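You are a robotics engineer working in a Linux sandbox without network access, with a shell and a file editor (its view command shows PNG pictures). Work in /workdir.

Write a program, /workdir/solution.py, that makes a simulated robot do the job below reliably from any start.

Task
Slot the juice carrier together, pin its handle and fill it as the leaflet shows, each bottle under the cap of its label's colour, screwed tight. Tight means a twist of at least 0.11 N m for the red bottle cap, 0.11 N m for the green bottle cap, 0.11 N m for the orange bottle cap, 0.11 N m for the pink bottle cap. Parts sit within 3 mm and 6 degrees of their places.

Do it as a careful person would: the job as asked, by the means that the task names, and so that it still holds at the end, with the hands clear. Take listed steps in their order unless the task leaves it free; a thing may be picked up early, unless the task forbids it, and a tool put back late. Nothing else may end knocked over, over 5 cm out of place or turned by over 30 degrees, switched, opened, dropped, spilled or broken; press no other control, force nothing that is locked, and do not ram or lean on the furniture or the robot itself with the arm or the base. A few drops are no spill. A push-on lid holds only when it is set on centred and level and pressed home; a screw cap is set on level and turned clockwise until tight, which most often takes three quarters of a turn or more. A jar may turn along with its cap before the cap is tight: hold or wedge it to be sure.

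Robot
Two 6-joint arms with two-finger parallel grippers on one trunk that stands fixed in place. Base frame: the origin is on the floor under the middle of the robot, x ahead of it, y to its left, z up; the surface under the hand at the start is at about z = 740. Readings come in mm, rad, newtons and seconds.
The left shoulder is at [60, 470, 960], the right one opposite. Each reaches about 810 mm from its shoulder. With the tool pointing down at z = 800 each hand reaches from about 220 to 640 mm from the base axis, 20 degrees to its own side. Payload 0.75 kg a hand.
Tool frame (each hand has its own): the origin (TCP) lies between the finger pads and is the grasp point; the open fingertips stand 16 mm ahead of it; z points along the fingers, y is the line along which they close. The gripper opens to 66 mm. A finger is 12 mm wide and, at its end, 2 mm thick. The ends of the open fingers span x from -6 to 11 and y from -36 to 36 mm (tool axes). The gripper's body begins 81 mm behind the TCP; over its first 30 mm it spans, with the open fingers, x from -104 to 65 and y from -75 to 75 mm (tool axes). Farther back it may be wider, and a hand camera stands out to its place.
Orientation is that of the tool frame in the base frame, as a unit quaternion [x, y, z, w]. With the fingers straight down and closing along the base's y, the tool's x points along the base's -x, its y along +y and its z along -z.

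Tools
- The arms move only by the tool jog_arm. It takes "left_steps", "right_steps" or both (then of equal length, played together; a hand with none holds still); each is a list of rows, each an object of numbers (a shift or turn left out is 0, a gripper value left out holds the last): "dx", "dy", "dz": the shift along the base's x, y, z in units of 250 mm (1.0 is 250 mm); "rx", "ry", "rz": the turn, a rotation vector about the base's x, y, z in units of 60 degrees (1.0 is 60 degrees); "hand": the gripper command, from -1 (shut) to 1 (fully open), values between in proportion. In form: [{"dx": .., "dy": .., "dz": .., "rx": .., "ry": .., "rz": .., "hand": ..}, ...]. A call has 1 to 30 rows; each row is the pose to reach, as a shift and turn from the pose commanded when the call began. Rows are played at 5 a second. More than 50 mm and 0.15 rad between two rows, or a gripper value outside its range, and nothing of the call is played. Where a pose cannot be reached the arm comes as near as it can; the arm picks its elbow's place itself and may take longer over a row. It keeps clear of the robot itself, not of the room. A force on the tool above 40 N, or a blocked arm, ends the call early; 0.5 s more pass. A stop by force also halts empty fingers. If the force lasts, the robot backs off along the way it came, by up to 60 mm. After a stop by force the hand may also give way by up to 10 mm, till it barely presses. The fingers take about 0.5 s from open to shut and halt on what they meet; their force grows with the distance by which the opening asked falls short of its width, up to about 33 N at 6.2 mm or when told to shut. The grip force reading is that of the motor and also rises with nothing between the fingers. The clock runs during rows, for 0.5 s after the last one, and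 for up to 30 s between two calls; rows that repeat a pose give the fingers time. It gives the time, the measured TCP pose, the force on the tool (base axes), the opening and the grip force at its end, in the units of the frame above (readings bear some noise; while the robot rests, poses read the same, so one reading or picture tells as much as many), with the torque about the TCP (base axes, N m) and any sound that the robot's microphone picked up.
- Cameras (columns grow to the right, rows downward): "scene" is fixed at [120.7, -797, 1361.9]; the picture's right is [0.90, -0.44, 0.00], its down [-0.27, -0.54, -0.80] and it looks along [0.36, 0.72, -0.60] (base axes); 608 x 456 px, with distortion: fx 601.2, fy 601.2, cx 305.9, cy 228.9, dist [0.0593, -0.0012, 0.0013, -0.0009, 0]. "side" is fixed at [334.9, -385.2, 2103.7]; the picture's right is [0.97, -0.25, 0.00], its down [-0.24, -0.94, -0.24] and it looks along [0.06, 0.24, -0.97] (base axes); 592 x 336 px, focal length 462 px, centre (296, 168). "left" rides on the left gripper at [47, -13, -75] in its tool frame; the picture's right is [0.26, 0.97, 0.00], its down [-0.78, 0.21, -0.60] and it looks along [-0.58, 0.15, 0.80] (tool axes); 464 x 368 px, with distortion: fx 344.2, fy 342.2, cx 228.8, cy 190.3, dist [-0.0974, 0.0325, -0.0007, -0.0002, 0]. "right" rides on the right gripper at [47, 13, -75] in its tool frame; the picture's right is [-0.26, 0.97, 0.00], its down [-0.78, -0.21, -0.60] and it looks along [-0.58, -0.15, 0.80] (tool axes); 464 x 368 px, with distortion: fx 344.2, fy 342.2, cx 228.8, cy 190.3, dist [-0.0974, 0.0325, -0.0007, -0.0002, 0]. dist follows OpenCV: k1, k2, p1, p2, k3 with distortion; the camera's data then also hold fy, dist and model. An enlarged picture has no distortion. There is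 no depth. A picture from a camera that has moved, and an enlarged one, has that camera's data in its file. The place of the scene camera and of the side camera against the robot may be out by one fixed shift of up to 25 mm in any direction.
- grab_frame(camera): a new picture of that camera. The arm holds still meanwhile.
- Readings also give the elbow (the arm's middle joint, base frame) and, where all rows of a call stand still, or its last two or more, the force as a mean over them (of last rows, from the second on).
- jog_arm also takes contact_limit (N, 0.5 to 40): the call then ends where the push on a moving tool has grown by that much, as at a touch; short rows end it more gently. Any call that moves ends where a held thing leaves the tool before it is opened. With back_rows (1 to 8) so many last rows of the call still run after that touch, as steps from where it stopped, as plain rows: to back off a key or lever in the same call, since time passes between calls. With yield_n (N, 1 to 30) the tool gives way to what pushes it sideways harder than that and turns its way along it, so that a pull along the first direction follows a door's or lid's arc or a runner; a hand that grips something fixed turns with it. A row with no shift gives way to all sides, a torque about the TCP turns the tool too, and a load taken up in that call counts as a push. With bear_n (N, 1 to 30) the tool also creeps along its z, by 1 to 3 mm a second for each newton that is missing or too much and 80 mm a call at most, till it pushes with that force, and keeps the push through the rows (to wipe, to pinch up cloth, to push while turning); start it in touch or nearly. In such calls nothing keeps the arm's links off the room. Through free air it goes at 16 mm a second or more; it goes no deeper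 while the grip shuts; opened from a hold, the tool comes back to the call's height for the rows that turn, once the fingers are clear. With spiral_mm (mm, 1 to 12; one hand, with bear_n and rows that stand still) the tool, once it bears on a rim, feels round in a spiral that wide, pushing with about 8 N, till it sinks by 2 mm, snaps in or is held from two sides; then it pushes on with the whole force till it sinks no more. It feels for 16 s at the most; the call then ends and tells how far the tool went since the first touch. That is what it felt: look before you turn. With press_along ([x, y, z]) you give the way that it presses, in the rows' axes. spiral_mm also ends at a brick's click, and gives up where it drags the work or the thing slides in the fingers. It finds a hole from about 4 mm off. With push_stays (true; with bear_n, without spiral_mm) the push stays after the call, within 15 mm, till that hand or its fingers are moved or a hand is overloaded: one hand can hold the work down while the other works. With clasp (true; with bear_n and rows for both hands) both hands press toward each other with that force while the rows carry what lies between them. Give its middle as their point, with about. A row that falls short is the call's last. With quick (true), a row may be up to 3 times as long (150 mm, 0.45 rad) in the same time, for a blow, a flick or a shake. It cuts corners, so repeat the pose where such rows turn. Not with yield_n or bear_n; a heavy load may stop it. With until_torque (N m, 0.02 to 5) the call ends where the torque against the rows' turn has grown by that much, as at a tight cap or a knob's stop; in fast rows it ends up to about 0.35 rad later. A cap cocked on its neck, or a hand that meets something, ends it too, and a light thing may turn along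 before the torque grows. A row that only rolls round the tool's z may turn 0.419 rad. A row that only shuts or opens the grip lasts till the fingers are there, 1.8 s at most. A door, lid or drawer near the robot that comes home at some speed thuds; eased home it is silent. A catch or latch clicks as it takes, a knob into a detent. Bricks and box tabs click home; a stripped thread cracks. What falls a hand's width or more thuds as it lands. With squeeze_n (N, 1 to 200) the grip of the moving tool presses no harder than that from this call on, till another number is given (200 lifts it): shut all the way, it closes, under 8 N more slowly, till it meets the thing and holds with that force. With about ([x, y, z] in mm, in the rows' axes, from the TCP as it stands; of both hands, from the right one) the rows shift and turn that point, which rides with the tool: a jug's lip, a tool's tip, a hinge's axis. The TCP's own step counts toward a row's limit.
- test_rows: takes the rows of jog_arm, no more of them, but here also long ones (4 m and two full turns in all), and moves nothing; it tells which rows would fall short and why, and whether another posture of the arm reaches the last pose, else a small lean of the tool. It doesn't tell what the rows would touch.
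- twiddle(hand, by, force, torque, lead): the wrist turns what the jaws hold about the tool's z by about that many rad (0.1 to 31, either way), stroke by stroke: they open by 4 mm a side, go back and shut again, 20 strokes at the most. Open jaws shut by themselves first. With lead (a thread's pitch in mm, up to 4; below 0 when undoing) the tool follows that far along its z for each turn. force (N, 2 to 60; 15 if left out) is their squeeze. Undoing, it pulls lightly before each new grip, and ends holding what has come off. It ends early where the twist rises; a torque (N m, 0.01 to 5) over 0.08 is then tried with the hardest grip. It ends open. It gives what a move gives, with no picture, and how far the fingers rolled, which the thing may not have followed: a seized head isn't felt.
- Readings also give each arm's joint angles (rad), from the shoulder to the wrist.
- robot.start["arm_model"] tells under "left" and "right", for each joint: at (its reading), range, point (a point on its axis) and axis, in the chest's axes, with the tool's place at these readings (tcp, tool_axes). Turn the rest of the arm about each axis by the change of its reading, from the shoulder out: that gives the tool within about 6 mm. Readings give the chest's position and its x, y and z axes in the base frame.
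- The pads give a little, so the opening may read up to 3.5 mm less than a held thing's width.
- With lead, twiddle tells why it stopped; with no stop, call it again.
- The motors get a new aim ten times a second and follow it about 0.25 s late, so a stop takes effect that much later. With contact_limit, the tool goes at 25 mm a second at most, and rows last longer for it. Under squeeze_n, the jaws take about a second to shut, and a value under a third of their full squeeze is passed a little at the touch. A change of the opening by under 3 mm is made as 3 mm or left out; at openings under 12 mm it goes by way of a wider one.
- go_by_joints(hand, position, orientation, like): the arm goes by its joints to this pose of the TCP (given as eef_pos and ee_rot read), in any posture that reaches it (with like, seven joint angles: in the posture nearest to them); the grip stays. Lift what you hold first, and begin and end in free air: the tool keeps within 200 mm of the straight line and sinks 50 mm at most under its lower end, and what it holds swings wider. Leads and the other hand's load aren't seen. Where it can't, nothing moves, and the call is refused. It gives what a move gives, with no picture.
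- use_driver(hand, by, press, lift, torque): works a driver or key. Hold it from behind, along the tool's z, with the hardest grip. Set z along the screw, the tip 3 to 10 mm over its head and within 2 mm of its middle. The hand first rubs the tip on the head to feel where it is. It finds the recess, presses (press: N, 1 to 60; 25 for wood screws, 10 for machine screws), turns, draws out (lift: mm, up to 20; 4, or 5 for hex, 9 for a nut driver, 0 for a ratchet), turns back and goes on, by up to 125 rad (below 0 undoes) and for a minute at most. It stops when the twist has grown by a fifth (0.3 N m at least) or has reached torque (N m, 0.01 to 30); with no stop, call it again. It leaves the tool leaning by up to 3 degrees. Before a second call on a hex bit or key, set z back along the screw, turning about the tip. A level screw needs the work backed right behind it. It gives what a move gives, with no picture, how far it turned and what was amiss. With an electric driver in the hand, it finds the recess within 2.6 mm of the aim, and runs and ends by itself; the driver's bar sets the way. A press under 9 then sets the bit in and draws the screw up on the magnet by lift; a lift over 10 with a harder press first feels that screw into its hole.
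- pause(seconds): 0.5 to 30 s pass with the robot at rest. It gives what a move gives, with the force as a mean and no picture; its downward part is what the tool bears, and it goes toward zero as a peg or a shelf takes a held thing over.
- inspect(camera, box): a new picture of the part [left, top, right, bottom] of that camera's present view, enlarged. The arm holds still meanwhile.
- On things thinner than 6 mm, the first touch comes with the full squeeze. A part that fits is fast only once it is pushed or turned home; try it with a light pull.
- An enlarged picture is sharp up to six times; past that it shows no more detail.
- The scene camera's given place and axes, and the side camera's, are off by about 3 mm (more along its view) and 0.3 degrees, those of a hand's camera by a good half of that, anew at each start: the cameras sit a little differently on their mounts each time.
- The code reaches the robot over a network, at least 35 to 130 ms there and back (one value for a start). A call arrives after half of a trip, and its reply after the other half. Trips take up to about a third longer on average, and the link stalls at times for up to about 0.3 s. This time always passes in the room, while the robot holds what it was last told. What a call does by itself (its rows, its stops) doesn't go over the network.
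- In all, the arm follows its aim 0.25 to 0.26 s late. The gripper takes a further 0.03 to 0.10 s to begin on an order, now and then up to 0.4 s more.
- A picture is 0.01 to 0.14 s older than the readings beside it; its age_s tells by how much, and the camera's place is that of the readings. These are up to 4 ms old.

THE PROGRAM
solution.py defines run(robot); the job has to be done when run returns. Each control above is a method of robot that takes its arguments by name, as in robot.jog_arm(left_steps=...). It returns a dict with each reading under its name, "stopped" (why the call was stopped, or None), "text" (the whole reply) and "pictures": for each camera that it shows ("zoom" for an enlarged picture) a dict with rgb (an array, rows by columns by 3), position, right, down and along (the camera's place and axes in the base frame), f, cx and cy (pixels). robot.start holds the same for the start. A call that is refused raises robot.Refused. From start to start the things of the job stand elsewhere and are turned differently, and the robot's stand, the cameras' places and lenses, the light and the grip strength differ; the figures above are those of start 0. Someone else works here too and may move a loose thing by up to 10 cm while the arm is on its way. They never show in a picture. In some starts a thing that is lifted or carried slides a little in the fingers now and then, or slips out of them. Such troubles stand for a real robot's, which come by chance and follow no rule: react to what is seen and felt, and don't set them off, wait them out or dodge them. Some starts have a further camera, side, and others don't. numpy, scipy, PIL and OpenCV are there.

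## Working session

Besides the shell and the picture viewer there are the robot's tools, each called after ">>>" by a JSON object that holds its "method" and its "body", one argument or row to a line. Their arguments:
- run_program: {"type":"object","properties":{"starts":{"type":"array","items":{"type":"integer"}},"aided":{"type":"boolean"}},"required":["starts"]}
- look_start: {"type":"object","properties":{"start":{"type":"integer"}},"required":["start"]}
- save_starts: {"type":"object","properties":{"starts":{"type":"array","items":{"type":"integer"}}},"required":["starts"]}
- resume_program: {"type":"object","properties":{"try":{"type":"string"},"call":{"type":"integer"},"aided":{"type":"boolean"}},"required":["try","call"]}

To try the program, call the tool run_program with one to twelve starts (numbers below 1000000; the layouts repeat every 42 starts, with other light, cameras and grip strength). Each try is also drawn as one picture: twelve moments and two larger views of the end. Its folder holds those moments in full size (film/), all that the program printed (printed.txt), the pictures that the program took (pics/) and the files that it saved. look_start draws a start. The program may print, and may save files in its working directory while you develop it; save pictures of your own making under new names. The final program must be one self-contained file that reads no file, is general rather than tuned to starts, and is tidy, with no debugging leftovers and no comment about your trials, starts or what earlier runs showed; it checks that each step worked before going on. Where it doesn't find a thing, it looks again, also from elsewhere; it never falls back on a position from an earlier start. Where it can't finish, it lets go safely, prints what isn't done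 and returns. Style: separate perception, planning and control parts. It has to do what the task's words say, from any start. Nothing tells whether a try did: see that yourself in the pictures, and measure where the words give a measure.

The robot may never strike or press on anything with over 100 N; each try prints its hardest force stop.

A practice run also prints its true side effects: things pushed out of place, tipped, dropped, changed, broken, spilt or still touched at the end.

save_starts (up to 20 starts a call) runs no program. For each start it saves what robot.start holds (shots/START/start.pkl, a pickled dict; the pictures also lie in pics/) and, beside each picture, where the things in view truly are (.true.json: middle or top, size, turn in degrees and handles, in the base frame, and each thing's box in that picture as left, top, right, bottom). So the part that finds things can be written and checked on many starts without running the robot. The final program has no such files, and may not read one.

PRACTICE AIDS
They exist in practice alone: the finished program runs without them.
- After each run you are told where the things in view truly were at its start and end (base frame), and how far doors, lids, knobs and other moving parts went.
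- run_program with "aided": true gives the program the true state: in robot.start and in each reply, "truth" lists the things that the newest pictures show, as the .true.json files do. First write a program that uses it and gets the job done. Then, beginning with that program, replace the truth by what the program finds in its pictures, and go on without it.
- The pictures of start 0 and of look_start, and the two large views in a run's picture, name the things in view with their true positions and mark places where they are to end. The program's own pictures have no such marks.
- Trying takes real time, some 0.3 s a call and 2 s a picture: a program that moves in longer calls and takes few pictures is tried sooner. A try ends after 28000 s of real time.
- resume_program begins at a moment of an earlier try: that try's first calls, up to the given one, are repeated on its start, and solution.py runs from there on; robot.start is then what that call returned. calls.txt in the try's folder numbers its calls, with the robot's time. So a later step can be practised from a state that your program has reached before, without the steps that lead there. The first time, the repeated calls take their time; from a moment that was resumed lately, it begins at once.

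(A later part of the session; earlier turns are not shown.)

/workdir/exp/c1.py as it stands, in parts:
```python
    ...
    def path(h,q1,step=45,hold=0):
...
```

```bash
cd /workdir && cat src/c_vision.py
```

```text
from b_models import *
# ======================================================================== perception: pictures


def spread(mm, degrees):
    """Expected error of a pose, per axis of a twist."""
    return np.r_[np.broadcast_to(mm, 3), np.broadcast_to(degrees, 3) * DEG]


def hidden(points, eye, hulls):
    """Which points have a solid between them and the eye."""
    out = np.zeros(len(points), bool)
    sights = eye - points
    lengths = np.linalg.norm(sights, axis=1)
    for hull in hulls:
        offset = hull.centre - points
        along = np.clip((offset * sights).sum(1) / lengths, 0, lengths)
        near = np.flatnonzero(~out & ((offset ** 2).sum(1) - along ** 2 < hull.radius ** 2))
        if len(near):
            depth = -(points[near] @ hull.planes[:, :3].T + hull.planes[:, 3] + .2)
            rate = sights[near] @ hull.planes[:, :3].T
            t = depth / np.where(np.abs(rate) < 1e-9, 1e-9, rate)
            entering = rate <= -1e-9
            out[near] = np.where(entering, t, 0).max(1).clip(0) < np.where(entering, 1, t).min(1).clip(None, 1)
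    return out


# Colours after white balance: range of hue (degrees), of saturation, and of value against the table's.
COLOURS = [('red', (-7, 9), (.2, 1), (.1, 9)), ('pink', (-40, -8), (.2, 1), (.3, 9)),
           ('orange', (20, 34), (.56, 1), (.4, 9)), ('orange', (17, 29), (.3, 1), (1.06, 9)),
           ('green', (50, 135), (.2, 1), (.2, 9)), ('brown', (13, 26), (.2, .6), (.15, 1.1)),
           ('wood', (27, 42), (.18, .54), (.2, 9)), ('plain', (-999, 999), (-1, .16), (.55, 9)),
           ('vivid', (-999, 999), (.3, 1), (.25, 9))]


class View:
    """One picture, the pose of its camera, and the solids of the robot in front of it."""

    def __init__(self, picture, camera, joints=None):
        self.camera, self.joints, self.white, self.posture = camera, joints, None, {}
        self.rgb = np.ascontiguousarray(picture['rgb'][..., :3])
        self.size = np.array(self.rgb.shape[1::-1])
        self.f = np.array([picture['f'], picture.get('fy') or picture['f']])
        self.c = np.array([picture['cx'], picture['cy']]) - .5
        self.dist = np.zeros(5) if picture.get('dist') is None else np.array(picture['dist'], float)
        U, _, V = np.linalg.svd(np.c_[picture['right'], picture['down'], picture['along']])
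        self.given = self.T = pose(U @ V, picture['position'])
        self.blockers = []
        self.doubt = spread(.3, .1)
        self.image = cv2.GaussianBlur(np.log(self.rgb.astype(np.float32) + 20), (0, 0), .6)
        self._directions, self._hsv, self._colours = None, None, {}

    def project(self, points):
        """Pixels of points given in the camera's frame."""
        u = points[..., :2] / np.maximum(points[..., 2:], 1e-3)
        k1, k2, p1, p2, k3 = self.dist
        x, y = u[..., :1].clip(-2, 2), u[..., 1:].clip(-2, 2)
        r = np.minimum(x * x + y * y, 1.5)
        skew = np.concatenate([2 * p1 * x * y + p2 * (r + 2 * x * x), p1 * (r + 2 * y * y) + 2 * p2 * x * y], -1)
        return (u * (1 + r * (k1 + r * (k2 + r * k3))) + skew) * self.f + self.c

    def pixels(self, points):
        return self.project(apply(inv(self.T), points))

    def inside(self, pixels, border=3):
        return ((pixels > border) & (pixels < self.size - 1 - border)).all(-1)

    def scale(self, point):
        """Pixels per mm at a point."""
        return self.f[0] / max(apply(inv(self.T), point)[2], 20)

    def sees(self, points, others=()):
        local = apply(inv(self.T), points)
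        ok = self.inside(self.project(local)) & (local[:, 2] > 5)
        ok[ok] = ~hidden(points[ok], self.T[:3, 3], list(others) + self.blockers)
        return ok

    def marks(self, shape, T, others=()):
        """The marks of a shape, in its own frame, that the picture should show."""
        eye = apply(inv(T), self.T[:3, 3])
        marks = shape.marks(eye)
        sight = unit(eye - marks[:, :3])
        marks = marks[np.maximum((sight * marks[:, 6:9]).sum(1), (sight * marks[:, 9:12]).sum(1)) > 0]
        marks = marks[~hidden(marks[:, :3], eye, shape.hulls)]
        return marks[self.sees(apply(T, marks[:, :3]), others)]

    def normals(self, marks, T):
        """Pixels of marks and the picture's directions across them; T leads into the camera's frame."""
        points = apply(T, marks[:, :3])
        pixels = self.project(points)
        along = unit(self.project(points + .1 * marks[:, 3:6] @ T[:3, :3].T) - pixels)
        return pixels, along[:, ::-1] * [-1, 1]

    def edges_near(self, pixels, normals, radius):
        """Offsets and trust of the four strongest edges across each mark."""
        t = np.arange(-radius - 1, radius + 1.01, .5)
        profile = 0
        for aside in (-1.5, 0, 1.5):
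            grid = (pixels + aside * normals[:, ::-1] * [-1, 1])[:, None] + t[:, None] * normals[:, None]
            profile = profile + cv2.remap(self.image, grid.astype(np.float32), None, cv2.INTER_LINEAR,
                                          borderMode=cv2.BORDER_REPLICATE) / 3
        change = profile[:, 2:] - profile[:, :-2]
        grey = change.mean(2)
        g = np.sqrt(grey ** 2 + 4 * ((change - grey[..., None]) ** 2).mean(2))
        before, here, after = g[:, :-2], g[:, 1:-1], g[:, 2:]
        peak = (here > before) & (here >= after)
        offset = np.where(peak, t[2:-2] + .25 * (before - after) / np.minimum(before - 2 * here + after, -1e-9), 0)
        best = np.argsort(-here * peak, 1)[:, :4]
        strength = np.take_along_axis(here * peak, best, 1)
        trust = strength ** 2 / (strength ** 2 + .04 ** 2) * np.sqrt(strength / (strength[:, :1] + 1e-6))
        return np.take_along_axis(offset, best, 1), trust

    def blocked(self):
        """Mask of the pixels that the robot covers."""
        mask = np.zeros(self.rgb.shape[:2], np.uint8)
        for hull in self.blockers:
            points = apply(inv(self.T), hull.points)
            points = points[(points[:, 2] > 5) & (np.abs(points[:, :2]).max(1) < 4 * points[:, 2])]
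            if len(points) > 2:
                outline = cv2.convexHull(self.project(points).clip(-9999, 9999).astype(np.int32))
                cv2.fillConvexPoly(mask, outline, 1)
        return cv2.dilate(mask, np.ones((11, 11))) > 0

    def balance(self):
        """The colour of the grey table in this picture."""
        if self.white is None:
            high, low = self.rgb.max(2), self.rgb.min(2)
            grey = (high - low < .25 * high) & (high > .6 * np.percentile(high, 80))
            self.white = np.median(self.rgb[grey], 0) if grey.any() else np.full(3, 128)
        return self.white

    def colour(self, name):
        """How well each pixel has a colour, from 0 to 1."""
        if self._hsv is None:
            rgb = cv2.GaussianBlur(self.rgb.astype(np.float32), (0, 0), .8) / self.balance()
            hue, saturation, value = cv2.split(cv2.cvtColor(np.float32(rgb), cv2.COLOR_RGB2HSV))
            self._hsv = wrap(hue - 90, 360) + 90, saturation * value / (value + .1), value
        if name not in self._colours:
            fits = [[(np.minimum(channel - low, high - channel) / soft + .5).clip(0, 1)
                     for channel, (low, high), soft in zip(self._hsv, ranges, (4, .08, .15))]
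                    for colour, *ranges in COLOURS if colour == name]
            self._colours[name] = np.min(fits, 1).max(0)
        return self._colours[name]

    def directions(self, blur):
        """For eight directions, how near each pixel is to an edge that faces that way."""
        if self._directions is None:
            gx, gy = (cv2.Sobel(self.image, cv2.CV_32F, dx, 1 - dx, scale=1 / 8) for dx in (1, 0))

            def product(a, b):
                return 4 * (a * b).mean(2) - 3 * a.mean(2) * b.mean(2)

            xx, yy, xy = product(gx, gx), product(gy, gy), product(gx, gy)
            cosine, sine = np.array([xx - yy, 2 * xy]) / (xx + yy + .03 ** 2)
            self._directions = [np.float32(np.maximum(cosine * np.cos(a) + sine * np.sin(a), 0) ** 2)
                                for a in np.arange(8) * np.pi / 4]
        blocked, kernel = self.blocked(), np.ones((2 * int(blur / 2) + 1,) * 2)
        maps = np.array([cv2.GaussianBlur(cv2.dilate(m, kernel), (0, 0), blur) for m in self._directions])
        maps -= maps[:, ~blocked].mean() if not blocked.all() else 0
        maps[:, blocked] = 0
        return maps


def sample(image, pixels, layer=None):
    """Values of a map at pixels, nought outside it."""
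    height, width = image.shape[-2:]
    x, y = np.moveaxis(np.rint(pixels.clip(-1, 9999)).astype(int), -1, 0)
    inside = (x >= 0) & (y >= 0) & (x < width) & (y < height)
    index = (y.clip(0, height - 1), x.clip(0, width - 1))
    return inside * image[index if layer is None else (layer,) + index]


def seek(views, shape, T, axes, others=(), pivot=np.zeros(3)):
    """The pose whose edges the pictures bear out best; axes holds the values to try per axis of a twist."""
    offsets = np.array(list(itertools.product(*[np.atleast_1d(a) for a in axes])), float)
    turns = Rotation.from_rotvec(offsets[:, 3:]).as_matrix()
    step = max([np.diff(a).min() for a in axes[:3] if np.size(a) > 1] + [1.0])
    score = np.zeros(len(offsets))
    for view in views:
        marks = view.marks(shape, T, others)
        if len(marks) < 8:
            continue
        marks = marks[::len(marks) // 150 + 1]
        into = inv(view.T) @ T
        normals = view.normals(marks, into)[1]
        layers = np.rint(np.arctan2(normals[:, 1], normals[:, 0]) / (np.pi / 8)).astype(int) % 8
        maps = view.directions(np.clip(.5 * step * view.scale(T[:3, 3]), 1, 8))
        for rows in np.array_split(np.arange(len(offsets)), len(offsets) // 2000 + 1):
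            points = (marks[:, :3] - pivot) @ turns[rows].transpose(0, 2, 1) + offsets[rows, None, :3] + pivot
            score[rows] += sample(maps, view.project(apply(into, points)), layers) @ marks[:, 12]
    return T @ shift(pivot) @ twist(offsets[score.argmax()]) @ shift(-pivot)


def steps(reach, step):
    count = int(np.ceil(reach / step))
    return np.arange(-count, count + 1) * step


class Fit:
    """One shape to be fitted: its pose, how far that may be out, and how well it then matches."""

    def __init__(self, shape, T, doubt, seen_by=None):
        self.shape, self.T, self.doubt, self.seen_by = shape, T, doubt, seen_by
        self.match, self.count, self.covariance = 0.0, 0, np.diag(doubt ** 2)


def align(views, fits, others=(), reach=3.0):
    """Moves shapes and cameras, each within its doubt, till the edges match; reach is in mm."""
    doubts = np.concatenate([item.doubt for item in fits + views])
    starts = [item.T for item in fits + views]
    x = np.zeros(len(doubts))
    for share in (1, .6, .35, .2, .1):
        solids = [[h.moved(fit.T) for h in fit.shape.hulls] for fit in fits]
        pairs = []
        for (i, fit), (j, view) in itertools.product(enumerate(fits), enumerate(views, len(fits))):
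            if fit.seen_by is None or view in fit.seen_by:
                rest = [h for k, hulls in enumerate(solids) if k != i for h in hulls]
                marks = view.marks(fit.shape, fit.T, rest + list(others))
                if len(marks):
                    pixels, normals = view.normals(marks, inv(view.T) @ fit.T)
                    scale = view.scale(apply(fit.T, marks[:, :3].mean(0)))
                    radius = np.ceil(np.clip(reach * share * scale, max(2, .5 * scale), 30))
                    pairs.append((i, j, marks, pixels, normals, radius, scale,
                                  *view.edges_near(pixels, normals, radius)))
        for _ in range(3):
            H, b = np.eye(len(x)), -x
            matched = np.zeros((len(fits), 2))
            for i, j, marks, pixels, normals, radius, scale, offsets, trust in pairs:
                fit, view = fits[i], views[j - len(fits)]
                T = inv(view.T) @ fit.T
                points = apply(T, marks[:, :3])
                misses = offsets - ((view.project(points) - pixels) * normals).sum(1, keepdims=True)
                belief = trust * np.exp(-.5 * (misses / (radius / 3)) ** 2)
                belief /= belief.sum(1, keepdims=True) + .1
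                weight = belief.sum(1)
                miss = (belief * misses).sum(1) / (weight + 1e-9)
                matched[i] += (weight > .5) @ marks[:, 12], marks[:, 12].sum()
                weight = weight * marks[:, 12] / (1.2 ** 2 + (.5 * scale) ** 2)
                g = normals * view.f
                g = np.c_[g, -(g * points[:, :2]).sum(1) / points[:, 2]] / points[:, 2:]
                own = g @ T[:3, :3]
                index = np.r_[6 * i:6 * i + 6, 6 * j:6 * j + 6]
                J = np.c_[own, np.cross(marks[:, :3], own), -g, -np.cross(points, g)] * doubts[index]
                H[np.ix_(index, index)] += J.T @ (J * weight[:, None])
                b[index] += J.T @ (weight * miss)
            x = x + np.linalg.solve(H, b)
            for item, start, change in zip(fits + views, starts, (x * doubts).reshape(-1, 6)):
                item.T = start @ twist(change)
    covariance = np.linalg.inv(H) * np.outer(doubts, doubts)
    for i, fit in enumerate(fits):
        fit.count = matched[i, 1]
        fit.match = matched[i, 0] / max(fit.count, 10)
        fit.covariance = covariance[6 * i:6 * i + 6, 6 * i:6 * i + 6]
    for view, start in zip(views, starts[len(fits):]):
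        view.T = start


class Calibration:
    """Errors of the arms and true places of the cameras, found from sightings of the carrier."""

    ARM_DOUBT = np.r_[.02, .008, .008, .045, .03, .045, spread([5, 5, 3], [.3, .3, .01]), spread(1.3, .2)]
    FIXED_DOUBT = spread(15, .35)

    def __init__(self):
        self.forget()

    def forget(self):
        self.errors = {side: np.zeros(18) for side in SIDES}
        self.chains = dict(NOMINAL)
        self.places, self.sightings = [], []

    def camera_pose(self, camera, given, joints):
        """Where a camera truly is: a fixed one from its given pose, a hand's from the arm's joints."""
        if camera not in SIDES:
            return given @ twist(self.errors.setdefault(camera, np.zeros(6)))
        return self.chains[camera].tool(joints) @ self.chains[camera].mount

    def count(self, camera):
        return sum(sighting[0] == camera for sighting in self.sightings)

    def add(self, view, fit):
        """Notes a free fit of the carrier, which stands at the last of the places."""
        noise = spread(.35, .12) if view.camera in SIDES else spread(.2, .05)
        root = np.linalg.cholesky(np.linalg.inv(fit.covariance + np.diag(noise ** 2))).T
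        self.sightings.append((view.camera, view.given, view.joints, len(self.places) - 1, inv(view.T) @ fit.T, root))

    def solve(self, rounds=4):
        """Robust least squares; returns how far each sighting is from agreeing, in sigmas."""
        cameras = list(self.errors)
        starts = dict(zip(cameras, np.cumsum([0] + [len(self.errors[c]) for c in cameras])))
        prior = np.concatenate([self.ARM_DOUBT if c in SIDES else self.FIXED_DOUBT for c in cameras])
        size = len(prior) + 3 * len(self.places)
        for _ in range(rounds):
            H, b, misses = np.eye(size) * 1e-5, np.zeros(size), []
            H[:len(prior), :len(prior)] += np.diag(prior ** -2)
            b[:len(prior)] = -np.concatenate([self.errors[c] for c in cameras]) / prior ** 2
            for camera, given, joints, place, seen, root in self.sightings:
                C, P = self.camera_pose(camera, given, joints), flat(*self.places[place])
                motions = motions_of(C, P[:3, 3])
                if camera in SIDES:
                    chain = self.chains[camera]
                    motions = np.vstack([chain.jacobian(joints, P[:3, 3]).T, motions_of(chain.foot, P[:3, 3]), motions])
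                J = np.zeros((size, 6))
                J[starts[camera]:][:len(motions)] = motions
                J[len(prior) + 3 * place:][:3] = -np.eye(6)[[0, 1, 5]]
                J = root @ (J.reshape(-1, 3) @ P[:3, :3]).reshape(size, 6).T
                miss = root @ untwist(inv(P) @ C @ seen)
                misses.append(np.linalg.norm(miss) / 6 ** .5)
                weight = 1 / (1 + (misses[-1] / 3) ** 2)
                H += weight * J.T @ J
                b -= weight * J.T @ miss
            change = np.linalg.solve(H, b)
            for c in cameras:
                self.errors[c] = self.errors[c] + change[starts[c]:][:len(self.errors[c])]
            self.chains.update({side: Chain(side, self.errors[side]) for side in SIDES})
            self.places = list(self.places + change[len(prior):].reshape(-1, 3))
        return np.array(misses)


def motions_of(frame, point):
    """How a point and its axes move under each of the six twists of a frame that carries it."""
    axes = frame[:3, :3].T
    return np.block([[axes, 0 * axes], [np.cross(axes, point - frame[:3, 3]), axes]])
```

```bash
cd /workdir && cat src/d_find.py; cat t17.py; ls runs | tail -20
```

```text
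from c_vision import *
# ======================================================================== perception: finding things

WORK_AREA = ((170, 820), (-600, 420))
# The least share of its edges that a thing has to show.
MATCH = {'floor': .72, 'cross': .65, 'side': .65, 'handle': .65, 'pin': .55, 'bottle': .5, 'cap': .5}


def grid(xs, ys, step, yaws=(0,)):
    """Places (x, y, yaw) all over a rectangle."""
    axes = [np.arange(low, high + .01, step) for low, high in (xs, ys)]
    return np.stack(np.meshgrid(*axes, yaws, indexing='ij'), -1).reshape(-1, 3)


def around(T, reach):
    return [(centre - reach, centre + reach) for centre in T[:2, 3]]


def mirrored(*points):
    return [(x * s, y * t, z) for x, y, z in points for s in (1, -1) for t in (1, -1)]


def both_sides(*points):
    return [(x, y * s, z) for x, y, z in points for s in (1, -1)]


def template(kind, colour=None):
    """Patches of (colour, weight, points) that tell a thing; round things face the camera with their x."""
    return {
        'floor': [('brown', 1, [(26, 0, DECK)] + mirrored((88, 54, DECK), (26, 54, DECK), (66, 25, DECK))),
                  ('brown', -1, mirrored((118, 30, DECK), (70, 86, DECK), (20, 86, DECK)))],
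        'rack': [('red', .6, [(0, 34, 45)] + [(x, y, 52) for x in (-50, 0, 50) for y in (17, 51)]),
                 ('wood', .2, [(x, y, 60) for x in (-26, 26) for y in (-85, -51, -17)]),
                 ('wood', .2, [(x, 85, z) for x, z in ((-50, 80), (50, 80), (0, 90), (0, 135))]),
                 ('red', -.5, [(x, y, 50) for x in (-85, 85) for y in (17, 51)])],
        'bottle': [(colour, 1, [(16, 0, 72), (19, 0, 63), (19, 0, 10)] + both_sides((10, 11, 72), (13, 13, 62))),
                   (colour, -.5, both_sides((0, 28, 30), (0, 28, 65)) + [(32, 0, 0)]),
                   ('vivid', -.7, [(0, 0, BOTTLE_TOP), (13, 0, 89)])],
        'cap': [(colour, 1, [(0, 0, CAP_TOP)] + mirrored((8, 8, CAP_TOP)) + [(15, 0, 6)]),
                (colour, -1.3, both_sides((0, 23, 8), (18, 18, 0), (-17, 17, CAP_TOP)) + [(-24, 0, CAP_TOP)])],
        'pin': [('red', 1, [(0, 0, 8)] + mirrored((3, 3, 10))),
                ('red', -1.3, both_sides((0, 18, 8), (14, 14, 0), (-14, 14, 16)) + [(-20, 0, 16)])],
        'shaft': [('wood', 1, [(x, 0, 8) for x in (24, 16, 20, 28, 32, 35)]),
                  ('wood', -1, both_sides((20, 8, 8), (30, 8, 8)))],
        'stranger': [('vivid', 1, [(0, 0, z) for z in (50, 10, 30, 70, 85)]),
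                     ('vivid', -.3, both_sides((0, 32, 30), (0, 34, 70)))],
    }[kind]


def patch_points(places, points, eye=None):
    """Points of a patch at each of many places; given an eye, the patch faces it."""
    x, y, yaw = places.T[:, :, None]
    if eye is not None:
        yaw = np.arctan2(eye[1] - y, eye[0] - x)
    u, v, z = np.array(points, float).T
    return np.stack(np.broadcast_arrays(x + u * np.cos(yaw) - v * np.sin(yaw),
                                        y + u * np.sin(yaw) + v * np.cos(yaw), TABLE + z), -1)


def votes(views, places, patches, others=(), facing=False, sceptic=.7):
    """How well the colours at each place bear a template out, over the views that show the place."""
    def colours(view, rows, colour, points):
        points = patch_points(places[rows], points, view.T[:3, 3] if facing else None)
        return sample(view.colour(colour), view.pixels(points)).mean(1)

    everywhere, (colour, _, points) = np.arange(len(places)), patches[0]
    hints = sum(colours(view, everywhere, colour, points[:1]) for view in views)
    rows = np.flatnonzero(hints > min(1.2, .2 * len(views)))
    total, count = np.zeros(len(places)), np.full(len(places), sceptic)
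    for view in views:
        first = patch_points(places[rows], points[:1], view.T[:3, 3] if facing else None)[:, 0]
        seen = rows[view.sees(first, others)]
        total[seen] += sum(weight * colours(view, seen, name, patch) for name, weight, patch in patches)
        count[seen] += 1
    return total / count


def peaks(places, scores, least, apart, most):
    """The best places that lie apart from each other, with their scores."""
    found, scores = [], scores.copy()
    while len(found) < most and len(scores) and scores.max() > least:
        best = scores.argmax()
        found.append((places[best], scores[best]))
        scores[np.linalg.norm(places[:, :2] - places[best, :2], axis=1) < apart] = -1
    return found


def solids(things, but=()):
    return [hull for thing in things if thing not in but for hull in thing.hulls()]


def refine(views, thing, others, reach=4.0):
    """Fits a thing that stands on the table to the edges near it; returns how well it matches."""
    turns = 0 if thing.kind in ROUND else reach * 1.5
    fit = Fit(thing.shape, thing.T, spread([reach, reach, .5], [0, 0, turns]))
    align(views, [fit], others, reach)
    thing.T = fit.T
    return fit.match


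def best_fitting(views, candidates, others, least):
    """Refines each candidate and gives the one that matches best, or None."""
    matches = [refine(views, thing, others) for thing in candidates]
    return candidates[np.argmax(matches)] if matches and max(matches) > least else None


def nearest_views(views, point, others, count=8):
    """The views that show a point, the sharpest first."""
    return sorted((v for v in views if v.sees(point[None], others)[0]), key=lambda v: -v.scale(point))[:count]


def find_floor(views, area=WORK_AREA, yaws=np.arange(12) * 15 * DEG):
    """Rough pose of the floor by its colour, up to half a turn, or None."""
    places = grid(*area, 10, yaws)
    found = peaks(places, votes(views, places, template('floor'), sceptic=.2), .25, 100, 1)
    return flat(*found[0][0]) if found else None


def label_side(views, T, others):
    """Positive where the floor's bright label is on its -y face, negative where it is on the other."""
    total, count = 0.0, 1.0
    middle = [(x, -68.3, z) for x in np.arange(-24, 37, 4) for z in (5.5, 8, 10.5)]
    ends = [(x * s, -68.3, z) for x in (52, 62, 72, 82) for s in (-1, 1) for z in (5.5, 8, 10.5)]
    for way, face in ((1, T), (-1, T @ spin(Z * np.pi))):
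        for view in views:
            centre = apply(face, middle).mean(0)
            height = -face[:3, 1] @ unit(view.T[:3, 3] - centre) * view.scale(centre) * DECK
            patches = [p[view.sees(p, others)] for p in (apply(face, middle), apply(face, ends))]
            if height > 4 and min(map(len, patches)) > 10:
                label, wood = (np.median(sample(view.image[..., 1], view.pixels(p))) for p in patches)
                weight = min(height / 10, 1)
                total, count = total + weight * way * np.clip((label - wood) / .2 - 1, -1, 1), count + weight
    return total / count


def find_rack(views, others):
    """The rack and its boards in their order, or None."""
    loaded = SHAPES['rack']
    for kind, place in RACK_PLACES:
        loaded = loaded.plus(SHAPES[kind], place)
    places = grid(*WORK_AREA, 12, np.arange(24) * 15 * DEG)
    candidates = []
    for place, _ in peaks(places, votes(views, places, template('rack'), others), .25, 40, 3):
        views = nearest_views(views, np.r_[place[:2], TABLE + 60], others)
        T = seek(views, loaded, flat(*place), [steps(20, 4), steps(20, 4), 0, 0, 0, steps(.2, .04)], others)
        candidates.append(Thing('rack', T, shape=loaded))
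    rack = best_fitting(views, candidates, others, .7)
    return rack and [Thing('rack', rack.T)] + [Thing(kind, rack.T @ place) for kind, place in RACK_PLACES]


def find_leaflet(views, others):
    shape, candidates = SHAPES['leaflet'], []
    for y in (-200, -60, 80, 220):
        T = seek(views, shape, flat(690, y), [steps(150, 10), steps(80, 10), 0, 0, 0, steps(.15, .05)], others)
        T = seek(views, shape, T, [steps(12, 3), steps(12, 3), 0, 0, 0, steps(.04, .02)], others)
        candidates.append(Thing('leaflet', T))
    return best_fitting(views, candidates, others, .6)


def find_table(views, things):
    """The x of the table's front edge and the y of its left edge; where unseen, as far as things stand."""
    corners = np.vstack([apply(thing.T, thing.shape.corners) for thing in things if thing.kind != 'leaflet'])
    (front, _, _), (_, left, _), (x, y, _) = corners.min(0), corners.max(0), np.median(corners, 0)
    edges, others = [], solids(things)
    for axis, places in enumerate([grid((front - 200, front), (y, y), 4),
                                   grid((x, x), (left, left + 200), 4, [-np.pi / 2])]):
        bands = [patch_points(places, [(u, v, 0) for v in np.arange(-200, 201, 40)]) for u in (10, -10)]
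        total, count = 0, 1.0
        for view in views:
            seen = np.all([view.sees(band.reshape(-1, 3), others).reshape(band.shape[:2]) for band in bands], 0)
            inner, outer = (sample(view.colour('plain'), view.pixels(band)) for band in bands)
            total, count = total + (seen * (inner - outer)).sum(1), count + seen.sum(1)
        score = np.convolve(total / count, np.ones(5) / 5, 'same')
        edges.append(places[score.argmax(), axis] if score.max() > .25 else (front, left)[axis])
    return edges


def find_pin(views, place, others):
    """The pin whose head lies at a place, turned the way that its shaft shows."""
    places = np.c_[np.tile(place[:2], (72, 1)), np.arange(72) * 5 * DEG]
    shaft = votes(views, places, template('shaft'), others)
    candidates = []
    for yaw in places[shaft.argmax(), 2] + np.arange(4) * np.pi / 2:
        T = flat(*place[:2], yaw, TABLE + 8)
        T = seek(views, SHAPES['pin'], T, [steps(4.5, 1.5), steps(4.5, 1.5), 0, 0, 0, steps(.3, .05)], others)
        candidates.append(Thing('pin', T))
    return best_fitting(views, candidates, others, 0)


def find_loose(views, kind, colour, others, area=WORK_AREA):
    """The likeliest bottle, cap or pin that stands on the table within an area, and how sure it is."""
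    places = grid(*area, 4)
    scores = votes(views, places, template(kind, colour), others, True)
    likely = np.flatnonzero(scores > .25)
    for hull in others:
        scores[likely[hull.distance(np.c_[places[likely, :2], np.full(len(likely), TABLE + 8)]) < 7]] = 0
    best = None, 0.0
    for place, score in peaks(places, scores, .25, 25, 3):
        near = nearest_views(views, np.r_[place[:2], TABLE + (70 if kind == 'bottle' else 12)], others, 6)
        thing = find_pin(near, place, others) if kind == 'pin' else Thing(kind, flat(*place), colour)
        sure = score * refine(near, thing, others) if thing and near else 0
        if sure > best[1]:
            best = thing, sure
    return best


def colour_at(views, thing, T, others, sceptic=.01):
    """How well the colours at a place bear a loose thing out."""
    return votes(views, np.r_[T[:2, 3], 0][None], template(thing.kind, thing.colour), others, True, sceptic)[0]


def locate(views, thing, others, reaches=(4.5, 16)):
    """Fits a thing near where it was last seen, seeking farther only while it matches badly."""
    leans = 1.2 if thing.kind in BOARDS or thing.kind in ROUND and not thing.loose else .3
    doubt = spread([3, 3, 1.2], [leans, leans if thing.kind in ROUND else .3, 0 if thing.kind in ROUND else 2])
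    best = None
    for reach in reaches:
        T = thing.T
        for span in [span for span in (reach, 16, 4.5) if span <= reach][reach in (16, 4.5):]:
            step, turn = max(span / 14, min(span / 3, 3)), 0 if thing.kind in ROUND else min(span / 100, .7)
            turns = steps(turn, step / 90) if reach > 5 else 0
            T = seek(views, thing.shape, T, [steps(span, step), steps(span, step), 0, 0, 0, turns], others)
        fit = Fit(thing.shape, T, doubt)
        align(views, [fit], others, 3)
        if best is None or fit.match > best.match + .04:
            best = fit
        if best.match > MATCH[thing.kind] + .15:
            break
    return best


def find_strangers(views, things):
    """Other upright things, which only have to be kept clear of."""
    places, others = grid(*WORK_AREA, 6), solids(things)
    points = np.c_[places[:, :2], np.full(len(places), TABLE + 12)]
    places = places[np.min([hull.distance(points) for hull in others], 0) > 30]
    scores = votes(views, places, template('stranger'), others, facing=True, sceptic=1.2)
    return [Thing('stranger', flat(*place)) for place, _ in peaks(places, scores, .62, 55, 8)]
import sys,re,json,glob,os,pickle;sys.path[:0]=['/workdir/src']
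from z_dev import *
def cases(run):
    d=f'runs/{run}';L=open(d+'/log.txt').read().split('\n');job=None;step=0
    for i,l in enumerate(L):
        m=re.match(r'== step (\d+)',l)
        if m: step=int(m[1]);job=None
        m=re.match(r'#\d+ c(\d+) seat (\w+) cap (\S+)',l)
        if not m: continue
        t=re.search(r'TRUE view \| off \[(.*?)\]',L[i+2]);a=re.search(r'cap at \[(.*?)\]',L[i+1])
        if not t or not a: continue
        at=np.array(a[1].split(),float)
        if 'screwing' in [x for x in L[:i] if x.startswith('== step')][-1] and at[2]>2: continue
        if job is None: job=restore(open(d+'/ck%02d.bin'%step,'rb').read())[0]
        cams=m[3].split('+');views=[];c=int(m[1]);col=m[2]
        for k,cam in enumerate(cams):
            f=glob.glob(d+'/pics/%03d_*.json'%(c-len(cams)+1+k))[0];p=json.load(open(f));p['rgb']=cv2.imread(f[:-4]+'png')[:,:,::-1]
            v=View(p,cam)
            if k==0:
                q=NOMINAL[cam].solve(v.given@inv(NOMINAL[cam].mount));v.joints=q;post={cam:(q,40),OTHER[cam]:(job.arms[OTHER[cam]].rest,66)}
            v.posture=post;views.append(job.eyes.place(v))
        true=np.array(t[1].split(),float)*np.sign(CELLS[col][:2,3])
        yield job,col,views,true,at
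def trial(job,col,views,true,shape,z0,doubt,zs):
    sc=job.scene;b,c=sc.first('bottle',col),sc.first('cap',col);carrier=sc.carrier
    others=sc.solids([b,c,carrier]);T=shift(*(true+[1.5,-1.2]),0)@CELLS[col]@shift(0,0,z0)
    base=locate(views,carrier,others+[h.moved(carrier.T@T) for h in shape.hulls])
    T=seek(views,shape,base.T@T,[steps(8,2),steps(8,2),zs,0,0,0],others+[h.moved(base.T) for h in carrier.shape.hulls])
    fit=Fit(shape,T,doubt);align(views,[fit,base],others,2.5);at=inv(base.T)@fit.T
    return np.r_[(at-CELLS[col])[:2,3]-true,at[2,3]-DECK-z0,fit.match]
if __name__=='__main__':
    V={'cap':(SHAPES['cap'],CAP_DOWN-.7,spread([2.5,2.5,.3],0),0),'both':(SHAPES['bottle'].plus(SHAPES['cap'],shift(0,0,CAP_DOWN-.5)),0,spread([2.5,2.5,.3],0),0),
       'bothz':(SHAPES['bottle'].plus(SHAPES['cap'],shift(0,0,CAP_DOWN)),0,spread([2.5,2.5,1],0),0)}
    R=[]
    for run in sys.argv[1:]:
        for job,col,views,true,at in cases(run):
            r=[np.r_[at[:2]-true,at[2],0]]+[trial(job,col,views,true,*v) for v in V.values()];R.append(r)
            print(run[4:],col,'+'.join(v.camera for v in views),true,*['%s m%.2f'%(x[:3],x[3]) for x in r],flush=True)
    R=np.array(R);e=np.linalg.norm(R[:,:,:2],axis=2);print(np.sqrt((e**2).mean(0))*10,e.max(0))
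017_start11
017_start21
017_start4
018_start0
019_start0
020_start21
021_start21
022_start21
023_start21
024_start21
025_start21
026_start21
027_start21
028_start21
029_start1
029_start14
029_start21
029_start24
029_start28
029_start31
```

```bash
cd /workdir && head -12 runs/029_start14/calls.txt | cut -c1-200; ls runs/029_start14/pics | head -12; grep -c . runs/029_start14/calls.txt; grep -n "seat .* cap" runs/029_start14/log.txt | head -5
```

```text
1 2.1 s go_by_joints
2 3.9 s go_by_joints
3 4.0 s grab_frame
4 4.1 s grab_frame
5 6.0 s jog_arm
6 6.1 s grab_frame
7 8.5 s jog_arm
8 8.6 s grab_frame
9 10.6 s jog_arm
10 10.8 s grab_frame
11 12.6 s jog_arm
12 12.7 s grab_frame
000_left.json
000_left.png
000_right.json
000_right.png
000_scene.json
000_scene.png
000_side.json
000_side.png
003_scene.json
003_scene.png
004_side.json
004_side.png
2027
355:#92 c1037 seat orange cap right+scene+side m0.99/115 [-6.5 -1.9 4.4 | 0.2 1.1 0.3] sd [0.4 0.2 0.3] m0.93/1242 [0.2 -0.1 1.5 | 0.0 0.1 0.3] sd [0.1 0.2 0.2]
359:#93 c1134 seat orange cap right+scene m0.99/125 [-1.6 1.1 -3.5 | 0.2 0.4 -0.1] sd [0.3 0.2 0.3] m0.91/494 [-0.2 0.3 0.2 | 0.8 0.2 -0.1] sd [0.1 0.3 0.2]
363:#94 c1138 seat orange cap right+scene m0.97/120 [0.9 1.2 1.0 | -0.5 0.4 -0.0] sd [0.3 0.2 0.3] m0.92/507 [0.5 0.1 0.8 | 0.6 0.2 0.0] sd [0.1 0.3 0.2]
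418:#112 c1316 seat orange cap right+scene+side m0.95/133 [0.6 1.1 0.8 | -0.1 0.2 0.0] sd [0.3 0.2 0.3] m0.90/1274 [-0.5 -2.5 1.2 | -0.1 -0.8 0.0] sd [0.1 0.2 0.2]
473:#130 c1496 seat orange cap right+scene m0.98/120 [1.8 0.5 1.2 | 0.1 1.0 0.0] sd [0.4 0.2 0.3] m0.93/490 [-0.5 -1.3 1.2 | 0.3 -0.2 0.1] sd [0.1 0.3 0.2]
```

```bash
cd /workdir && python - <<'E'
s=open('t17.py').read()
s=s.replace("job=None;step=0\n","job=None;step=0\n    nums=[int(l.split()[0]) for l in open(d+'/calls.txt') if l.split()[-1] in('grab_frame','inspect')];fs=sorted([f for f in glob.glob(d+'/pics/*.json') if not os.path.basename(f).startswith('000_') and 'true' not in f],key=lambda f:int(os.path.basename(f).split('_')[0]));P=dict(zip(nums,fs));assert len(nums)==len(fs),(len(nums),len(fs))\n",1)
s=s.replace("f=glob.glob(d+'/pics/%03d_*.json'%(c-len(cams)+1+k))[0];","f=P[c-len(cams)+1+k];")
open('t17.py','w').write(s)
E
time python t17.py 029_start14 029_start21 029_start24 029_start28 029_start31 2>&1 | tail -120
```

```text
start14 orange right+scene [-0.2  4.6] [-0.5  0.6 -0.4] m0.00 [-0.8  0.4  0.1] m0.98 [-0.7  0.3  0. ] m0.92 [-0.6  0.4 -0.4] m0.94
start14 orange right+scene [-0.2  4.6] [-0.6  0.4 -0.6] m0.00 [-0.7  0.2  0.1] m0.98 [-0.6  0.2  0.1] m0.94 [-0.5  0.4 -0.2] m0.93
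start14 orange right+scene+side [-4.6 -3.4] [ 2.2 -0.4 -0.6] m0.00 [2.6 2.6 0. ] m0.76 [1.4 1.2 0.7] m0.77 [1.5 1.2 0.6] m0.82
start14 orange right+scene [-4.1  2.7] [ 0.4  0.8 -0.7] m0.00 [0.6 0.5 0. ] m0.97 [0.4 0.8 0.1] m0.92 [ 0.5  1.  -0.1] m0.86
start14 orange right+scene+side [-4.1 -4.5] [ 1.4  0.5 -0.7] m0.00 [1.6 1.8 0.7] m0.86 [0.9 1.1 0.7] m0.83 [0.8 1.8 0.8] m0.81
start14 orange right+scene+side [-4.1 -4.5] [ 1.8  0.7 -0.7] m0.00 [2.2 2.2 0.7] m0.83 [1.2 1.9 0.6] m0.75 [1.2 2.1 0.7] m0.80
start21 orange right+scene+side [1.3 0.6] [ 0.3  0.9 -0.4] m0.00 [0.2 1.2 0.3] m0.84 [0.3 2.  0.2] m0.81 [ 0.3  1.1 -0.5] m0.82
start21 orange right+scene+side [1.3 0.6] [ 0.2  0.9 -0.4] m0.00 [0.1 0.7 0.2] m0.91 [0.1 0.8 0.1] m0.87 [ 0.1  0.8 -0.3] m0.86
start21 orange right+scene+side [-5.4 -0.4] [ 2.2  0.6 -0.4] m0.00 [1.  0.2 0.2] m0.78 [0.5 0.4 0. ] m0.72 [ 0.4  0.4 -0.5] m0.73
start21 orange right+scene+side [-1.8 -0.3] [ 1.9  0.2 -0.5] m0.00 [1.9 0.2 0.3] m0.88 [1.5 0.6 0.3] m0.77 [ 1.4  0.7 -0.3] m0.77
start21 pink right+side [ 2.9 -4.5] [1.9 2.2 0.6] m0.00 [1.4 0.9 0.1] m0.91 [1.4 0.9 0. ] m0.84 [ 1.3  0.9 -0.4] m0.88
start21 pink right+side [ 2.9 -4.5] [ 1.5  0.8 -0.6] m0.00 [1.4 0.8 0.1] m0.85 [ 1.4  0.9 -0. ] m0.88 [ 1.3  1.  -0.4] m0.88
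start21 pink right+scene+side [4.6 5.2] [-0.2 -0.4 -0.5] m0.00 [-0.5 -0.4  0.2] m0.90 [-0.5 -0.3  0.1] m0.81 [-0.5 -0.3 -0.3] m0.81
start21 pink right+side [ 0.  -0.4] [-0.8 -0.2 -0.5] m0.00 [-0.8 -0.1  0.2] m0.87 [-0.9 -0.1  0. ] m0.78 [-0.9 -0.  -0.4] m0.80
start21 red right+scene+side [-1.7 -0.7] [-0.4 -0.2 -1.2] m0.00 [-0.4  0.  -0.3] m0.91 [-0.5 -0.1 -0.4] m0.85 [-0.5 -0.  -1. ] m0.83
start21 red right+side [-1.7 -0.7] [-0.6 -0.2 -1.1] m0.00 [-0.7 -0.2 -0.1] m0.89 [-0.7 -0.6 -0.1] m0.85 [-0.7 -0.5 -0.6] m0.88
start21 red right+scene [ 2.6 -5.1] [ 1.4 -0.2 -1.2] m0.00 [ 1.4 -0.1 -0.3] m0.91 [ 1.4 -0.2 -0.4] m0.79 [ 1.5 -0.1 -1.1] m0.76
start21 red right [-1.4  0.7] [ 0.2 -4.6  2.8] m0.00 [ 0.4 -0.5  0.1] m0.85 [ 0.4 -0.7  0.3] m0.83 [ 0.3 -1.4  0.6] m0.85
start21 red right+scene+side [-0.1  4. ] [ 0.5  0.3 -1.1] m0.00 [ 0.3  0.1 -0.1] m0.86 [ 0.1 -0.  -0.1] m0.79 [ 0.1  0.  -0.6] m0.80
start21 red right [-2.3  0.1] [ 1.  -0.6 -1.1] m0.00 [ 0.6 -0.9 -0. ] m0.89 [ 0.7 -1.   0. ] m0.83 [ 0.7 -1.3 -0.2] m0.82
start21 green right+scene+side [ 1.  -0.3] [-0.2 -0.3 -1.1] m0.00 [-0.4 -0.4 -0.3] m0.94 [-0.4 -0.3 -0.5] m0.84 [-0.5 -0.3 -1.1] m0.83
start21 green right+scene+side [ 1.  -0.3] [-0.2 -0.3 -1. ] m0.00 [-0.3 -0.3 -0.3] m0.86 [-0.4 -0.1 -0.5] m0.81 [-0.4 -0.  -1.1] m0.80
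start21 green right+scene+side [3.9 4.2] [-0.5 -0.3 -1.2] m0.00 [-0.5 -0.2 -0.5] m0.83 [-0.8 -0.1 -0.5] m0.82 [-0.8 -0.1 -1.1] m0.81
start21 green right+scene [ 4.1 -3. ] [-0.4  0.6 -1.1] m0.00 [-0.6  0.6 -0.3] m0.81 [-0.8  0.2 -0.1] m0.66 [-0.8  0.4 -0.8] m0.70
start21 green right+scene [1.8 0.3] [-1.5  0.1 -1.3] m0.00 [-1.3 -0.6  0. ] m0.79 [-1.4 -0.8  0. ] m0.68 [-1.5 -0.9 -0.3] m0.68
start21 orange right+scene+side [-1.8 -0.3] [-1.2  0.2 -0.7] m0.00 [-1.4  0.   0. ] m0.91 [-1.3  0.  -0.1] m0.84 [-1.3  0.  -0.6] m0.83
start21 orange right+scene+side [ 4.6 -0.7] [-1.2  0.  -0.7] m0.00 [-1.4  0.2  0.2] m0.89 [-1.4  0.2  0. ] m0.84 [-1.4  0.2 -0.4] m0.85
start21 orange right+scene+side [ 5.2 -1.5] [-1.7 -0.2 -0.7] m0.00 [-1.9  0.1  0.2] m0.89 [-2.   0.2  0. ] m0.81 [-2.   0.2 -0.4] m0.82
start21 orange right+scene+side [-0.1  0.9] [-1.  -0.8 -0.8] m0.00 [-1.3 -0.3  0.1] m0.89 [-1.2 -0.2 -0. ] m0.85 [-1.2 -0.2 -0.5] m0.86
start21 pink right+scene+side [ 0.6 -1.3] [-1.3  0.4 -0.8] m0.00 [-1.5  0.6  0.1] m0.85 [-1.7  0.8 -0. ] m0.78 [-1.6  0.8 -0.4] m0.76
start21 red right+side [-1.4  0.7] [-1.4 -0.3 -1.9] m0.00 [-1.7 -1.1 -0.3] m0.89 [-1.8 -1.2 -0.3] m0.83 [-1.7 -0.9 -1.1] m0.78
start21 red right+side [-1.4  0.7] [-1.2  0.1 -2.2] m0.00 [-1.5 -1.2 -0.2] m0.85 [-1.5 -1.2 -0.2] m0.82 [-1.5 -1.1 -0.9] m0.83
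start21 red right+side [-0.3 -1. ] [-0.9  1.  -2.2] m0.00 [-1.4 -0.4 -0.3] m0.87 [-1.3 -0.5 -0.3] m0.86 [-1.3 -0.3 -1. ] m0.83
start21 green right+scene+side [1.8 0.3] [-1.  -0.3 -1.3] m0.00 [-1.2 -0.4 -0.5] m0.81 [-1.4 -0.3 -0.6] m0.77 [-1.4 -0.3 -1.3] m0.75
start24 orange right+scene [-3.1 -1.1] [ 0.7 -0.2 -1.1] m0.00 [ 1.  -0.1 -0.2] m0.96 [ 1.1  0.2 -0.1] m0.91 [ 1.1  0.2 -0.6] m0.90
start24 orange right+scene [-3.1 -1.1] [ 0.7 -0.1 -1.1] m0.00 [ 1.   0.  -0.2] m0.92 [ 1.1  0.2 -0.1] m0.87 [ 1.   0.2 -0.6] m0.88
start24 orange right+scene [-4.8 -3.6] [ 0.  -1.1 -1.8] m0.00 [ 0.5 -0.6 -0.4] m0.91 [ 0.3 -0.5 -0.4] m0.83 [ 0.3 -0.6 -1.2] m0.86
start24 orange right+scene [-4.8 -3.6] [ 0.7 -1.3 -1.6] m0.00 [ 1.2 -1.1 -0.4] m0.86 [ 1.1 -0.7 -0.3] m0.81 [ 1.  -0.7 -1. ] m0.77
start24 orange right+scene [-4.5 -5. ] [ 0.4  0.2 -1.8] m0.00 [ 1.2  0.6 -0.4] m0.87 [ 0.9  0.9 -0.4] m0.86 [ 0.8  0.8 -1.1] m0.87
start24 orange right+scene [-5.3 -4.5] [ 1.3 -0.5 -1.7] m0.00 [ 2.1 -0.2 -0.3] m0.87 [ 1.9  0.1 -0.3] m0.82 [ 1.8  0.1 -1. ] m0.81
start28 orange left+scene+side [2.7 0.6] [-0.3  1.2 -0.8] m0.00 [-0.4  1.  -0.1] m0.96 [-0.4  1.1 -0.2] m0.91 [-0.4  1.1 -0.8] m0.94
start28 orange left+scene+side [2.7 0.6] [-0.4  1.1 -0.9] m0.00 [-0.4  1.  -0.1] m0.93 [-0.4  1.1 -0.2] m0.88 [-0.4  1.1 -0.8] m0.90
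start28 orange left+scene+side [-4.5  0.7] [ 1.9 -0.5 -0.5] m0.00 [ 1.9 -0.7  0.2] m0.96 [ 1.7 -0.4  0.1] m0.86 [ 1.7 -0.4 -0.3] m0.87
start28 orange left+scene+side [-5.3  0.2] [ 2.6  0.1 -0.5] m0.00 [ 2.6 -0.1  0.2] m0.95 [2.4 0.2 0.1] m0.90 [ 2.4  0.2 -0.4] m0.88
start28 orange left+scene+side [-3.9 -0.1] [ 1.3  0.2 -0.6] m0.00 [1.3 0.1 0.1] m0.92 [ 1.2  0.2 -0. ] m0.90 [ 1.2  0.2 -0.5] m0.90
start28 orange left+scene+side [-4.7  2.9] [ 2.  -0.4 -0.7] m0.00 [ 2.  -0.5  0. ] m0.97 [ 2.  -0.4 -0.1] m0.89 [ 1.9 -0.4 -0.6] m0.89
start31 orange right+scene [-1.8 -0.1] [ 0.8  0.3 -0.3] m0.00 [0.6 0.1 0.2] m0.92 [0.7 0.2 0.1] m0.81 [ 0.8  0.3 -0.3] m0.85
start31 orange right+scene [-1.8 -0.1] [ 0.7  0.2 -0.4] m0.00 [0.5 0.  0.1] m0.89 [0.6 0.2 0.1] m0.81 [ 0.6  0.3 -0.3] m0.85
start31 orange right+scene+side [-4.5 -4.4] [ 1.   0.4 -0.6] m0.00 [ 0.9  0.1 -0. ] m0.89 [ 1.   0.4 -0. ] m0.82 [ 1.   0.5 -0.5] m0.81
start31 orange right+scene+side [ 0.4 -2.1] [ 1.   1.  -0.5] m0.00 [0.8 0.9 0. ] m0.93 [ 0.8  0.9 -0.1] m0.84 [ 0.8  1.  -0.6] m0.86
start31 pink right+scene [-2.  -4.6] [ 0.5  0.9 -0.4] m0.00 [0.3 0.9 0.2] m0.90 [0.4 0.9 0.1] m0.82 [ 0.4  1.  -0.3] m0.83
start31 pink right+scene+side [-2.  -4.6] [ 0.2  0.8 -0.6] m0.00 [0.2 0.8 0. ] m0.93 [ 0.1  0.8 -0.2] m0.85 [ 0.1  0.8 -0.7] m0.84
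start31 pink right+scene [4.8 4.1] [-0.5  0.7 -0.5] m0.00 [-0.6  0.5  0.1] m0.90 [-0.6  0.6 -0. ] m0.79 [-0.6  0.7 -0.5] m0.79
start31 pink right+scene [0.6 1.1] [-1.2  0.5 -0.7] m0.00 [-0.9  0.6  0.1] m0.90 [-1.   0.7  0. ] m0.77 [-0.9  0.8 -0.4] m0.77
start31 pink right+scene [1.4 0.4] [-1.2  0.3 -0.5] m0.00 [-1.3  0.2  0.1] m0.90 [-1.4  0.4  0.1] m0.77 [-1.3  0.5 -0.3] m0.79
[14.5 14.4 13.2 13.3] [4.6 3.7 2.4 2.4]
real	1m34.019s
user	1m32.493s
sys	0m1.034s
```

```bash
cd /workdir && grep -A2 "seat orange cap" runs/029_start28/log.txt | cut -c1-260; cat show.py
```

```text
#117 c1251 seat orange cap left+scene+side m0.97/153 [1.1 1.3 -0.6 | 0.3 -0.7 -0.0] sd [0.2 0.2 0.2] m0.95/1756 [0.4 -0.4 0.2 | 0.1 0.2 -0.0] sd [0.1 0.2 0.1]
cap at [ 1.  -1.6  3.4] 0.80 strokes left 2.28 28.00 45.00
  TRUE view | off [-2.2 -2.1] byaw 4.00 0 cap z 853.00 0 yaw -157.00 rel -161.00
--
#118 c1332 seat orange cap left+scene+side m0.97/159 [-3.6 1.1 -4.1 | -0.0 0.4 -0.0] sd [0.2 0.2 0.2] m0.95/1743 [-0.4 0.3 0.2 | 0.1 0.0 -0.0] sd [0.1 0.1 0.1]
cap at [ 2.4  1.8 -0.8] 1.11 strokes left 2.50 28.00 45.00
  TRUE view | off [-2.7  0.6] byaw -60.00 0 cap z 849.00 0 yaw -23.00 rel 37.00
--
#119 c1337 seat orange cap left+scene+side m0.94/170 [0.5 -0.1 0.4 | -0.4 -0.1 0.0] sd [0.2 0.2 0.2] m0.96/1776 [-0.1 -0.3 0.4 | 0.1 0.0 0.0] sd [0.1 0.1 0.1]
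cap at [ 2.3  1.7 -0.9] 0.87 strokes left 2.25 28.00 55.00
  TRUE view | off [-2.7  0.6] byaw -60.00 0 cap z 849.00 0 yaw -23.00 rel 37.00
--
#137 c1526 seat orange cap left+scene+side m0.95/168 [-0.0 -0.0 0.7 | 0.1 0.1 0.1] sd [0.2 0.1 0.2] m0.91/1780 [-1.4 1.1 0.6 | 0.1 -0.6 0.0] sd [0.1 0.1 0.1]
cap at [-2.6  0.2 -0.5] 0.97 strokes left 2.29 28.00 45.00
  TRUE view | off [4.5 0.7] byaw -165.00 0 cap z 849.00 0 yaw -139.00 rel 26.00
--
#155 c1728 seat orange cap left+scene+side m0.97/169 [-0.6 -1.1 0.4 | 0.9 0.2 0.1] sd [0.2 0.2 0.2] m0.92/1801 [-1.3 1.3 0.6 | 0.1 -0.6 0.1] sd [0.1 0.1 0.1]
cap at [-2.7  0.3 -0.5] 0.99 strokes left 2.30 28.00 45.00
  TRUE view | off [5.3 0.2] byaw 102.00 0 cap z 849.00 0 yaw 126.00 rel 24.00
--
#173 c1922 seat orange cap left+scene+side m0.95/155 [-1.7 -3.3 0.3 | 0.5 0.1 0.1] sd [0.2 0.2 0.2] m0.90/1775 [-1.4 1.6 0.6 | 0.2 -0.5 0.1] sd [0.1 0.1 0.1]
cap at [-2.6  0.1 -0.6] 0.91 strokes left 2.39 28.00 45.00
  TRUE view | off [ 3.9 -0.1] byaw -20.00 0 cap z 848.00 0 yaw -1.00 rel 19.00
--
#191 c2124 seat orange cap left+scene+side m0.96/172 [-1.6 -1.5 0.5 | 0.5 0.4 0.1] sd [0.2 0.1 0.2] m0.90/1793 [-1.5 1.8 0.8 | 0.1 -0.5 0.1] sd [0.1 0.1 0.1]
cap at [-2.7  2.5 -0.7] 1.20 strokes left 2.16 28.00 55.00
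  TRUE view | off [4.7 2.9] byaw -116.00 0 cap z 848.00 0 yaw -98.00 rel 18.00
import sys,glob,cv2,numpy as np
d=glob.glob('/workdir/runs/%03d_*start%s'%(int(sys.argv[1]),sys.argv[2]))[0]
ims=[cv2.imread(f'{d}/d{int(k):03d}.jpg') for k in sys.argv[3:]];w=max(i.shape[1] for i in ims)
im=np.vstack([np.pad(i,((0,0),(0,w-i.shape[1]),(0,0))) for i in ims]);k=min(1,1500/w,1500/len(im))
cv2.imwrite('/workdir/v/a.png',cv2.resize(im,None,fx=k,fy=k,interpolation=cv2.INTER_AREA))
```

```bash
cd /workdir && python show.py 29 28 119 155
```

```text
(no output)
```

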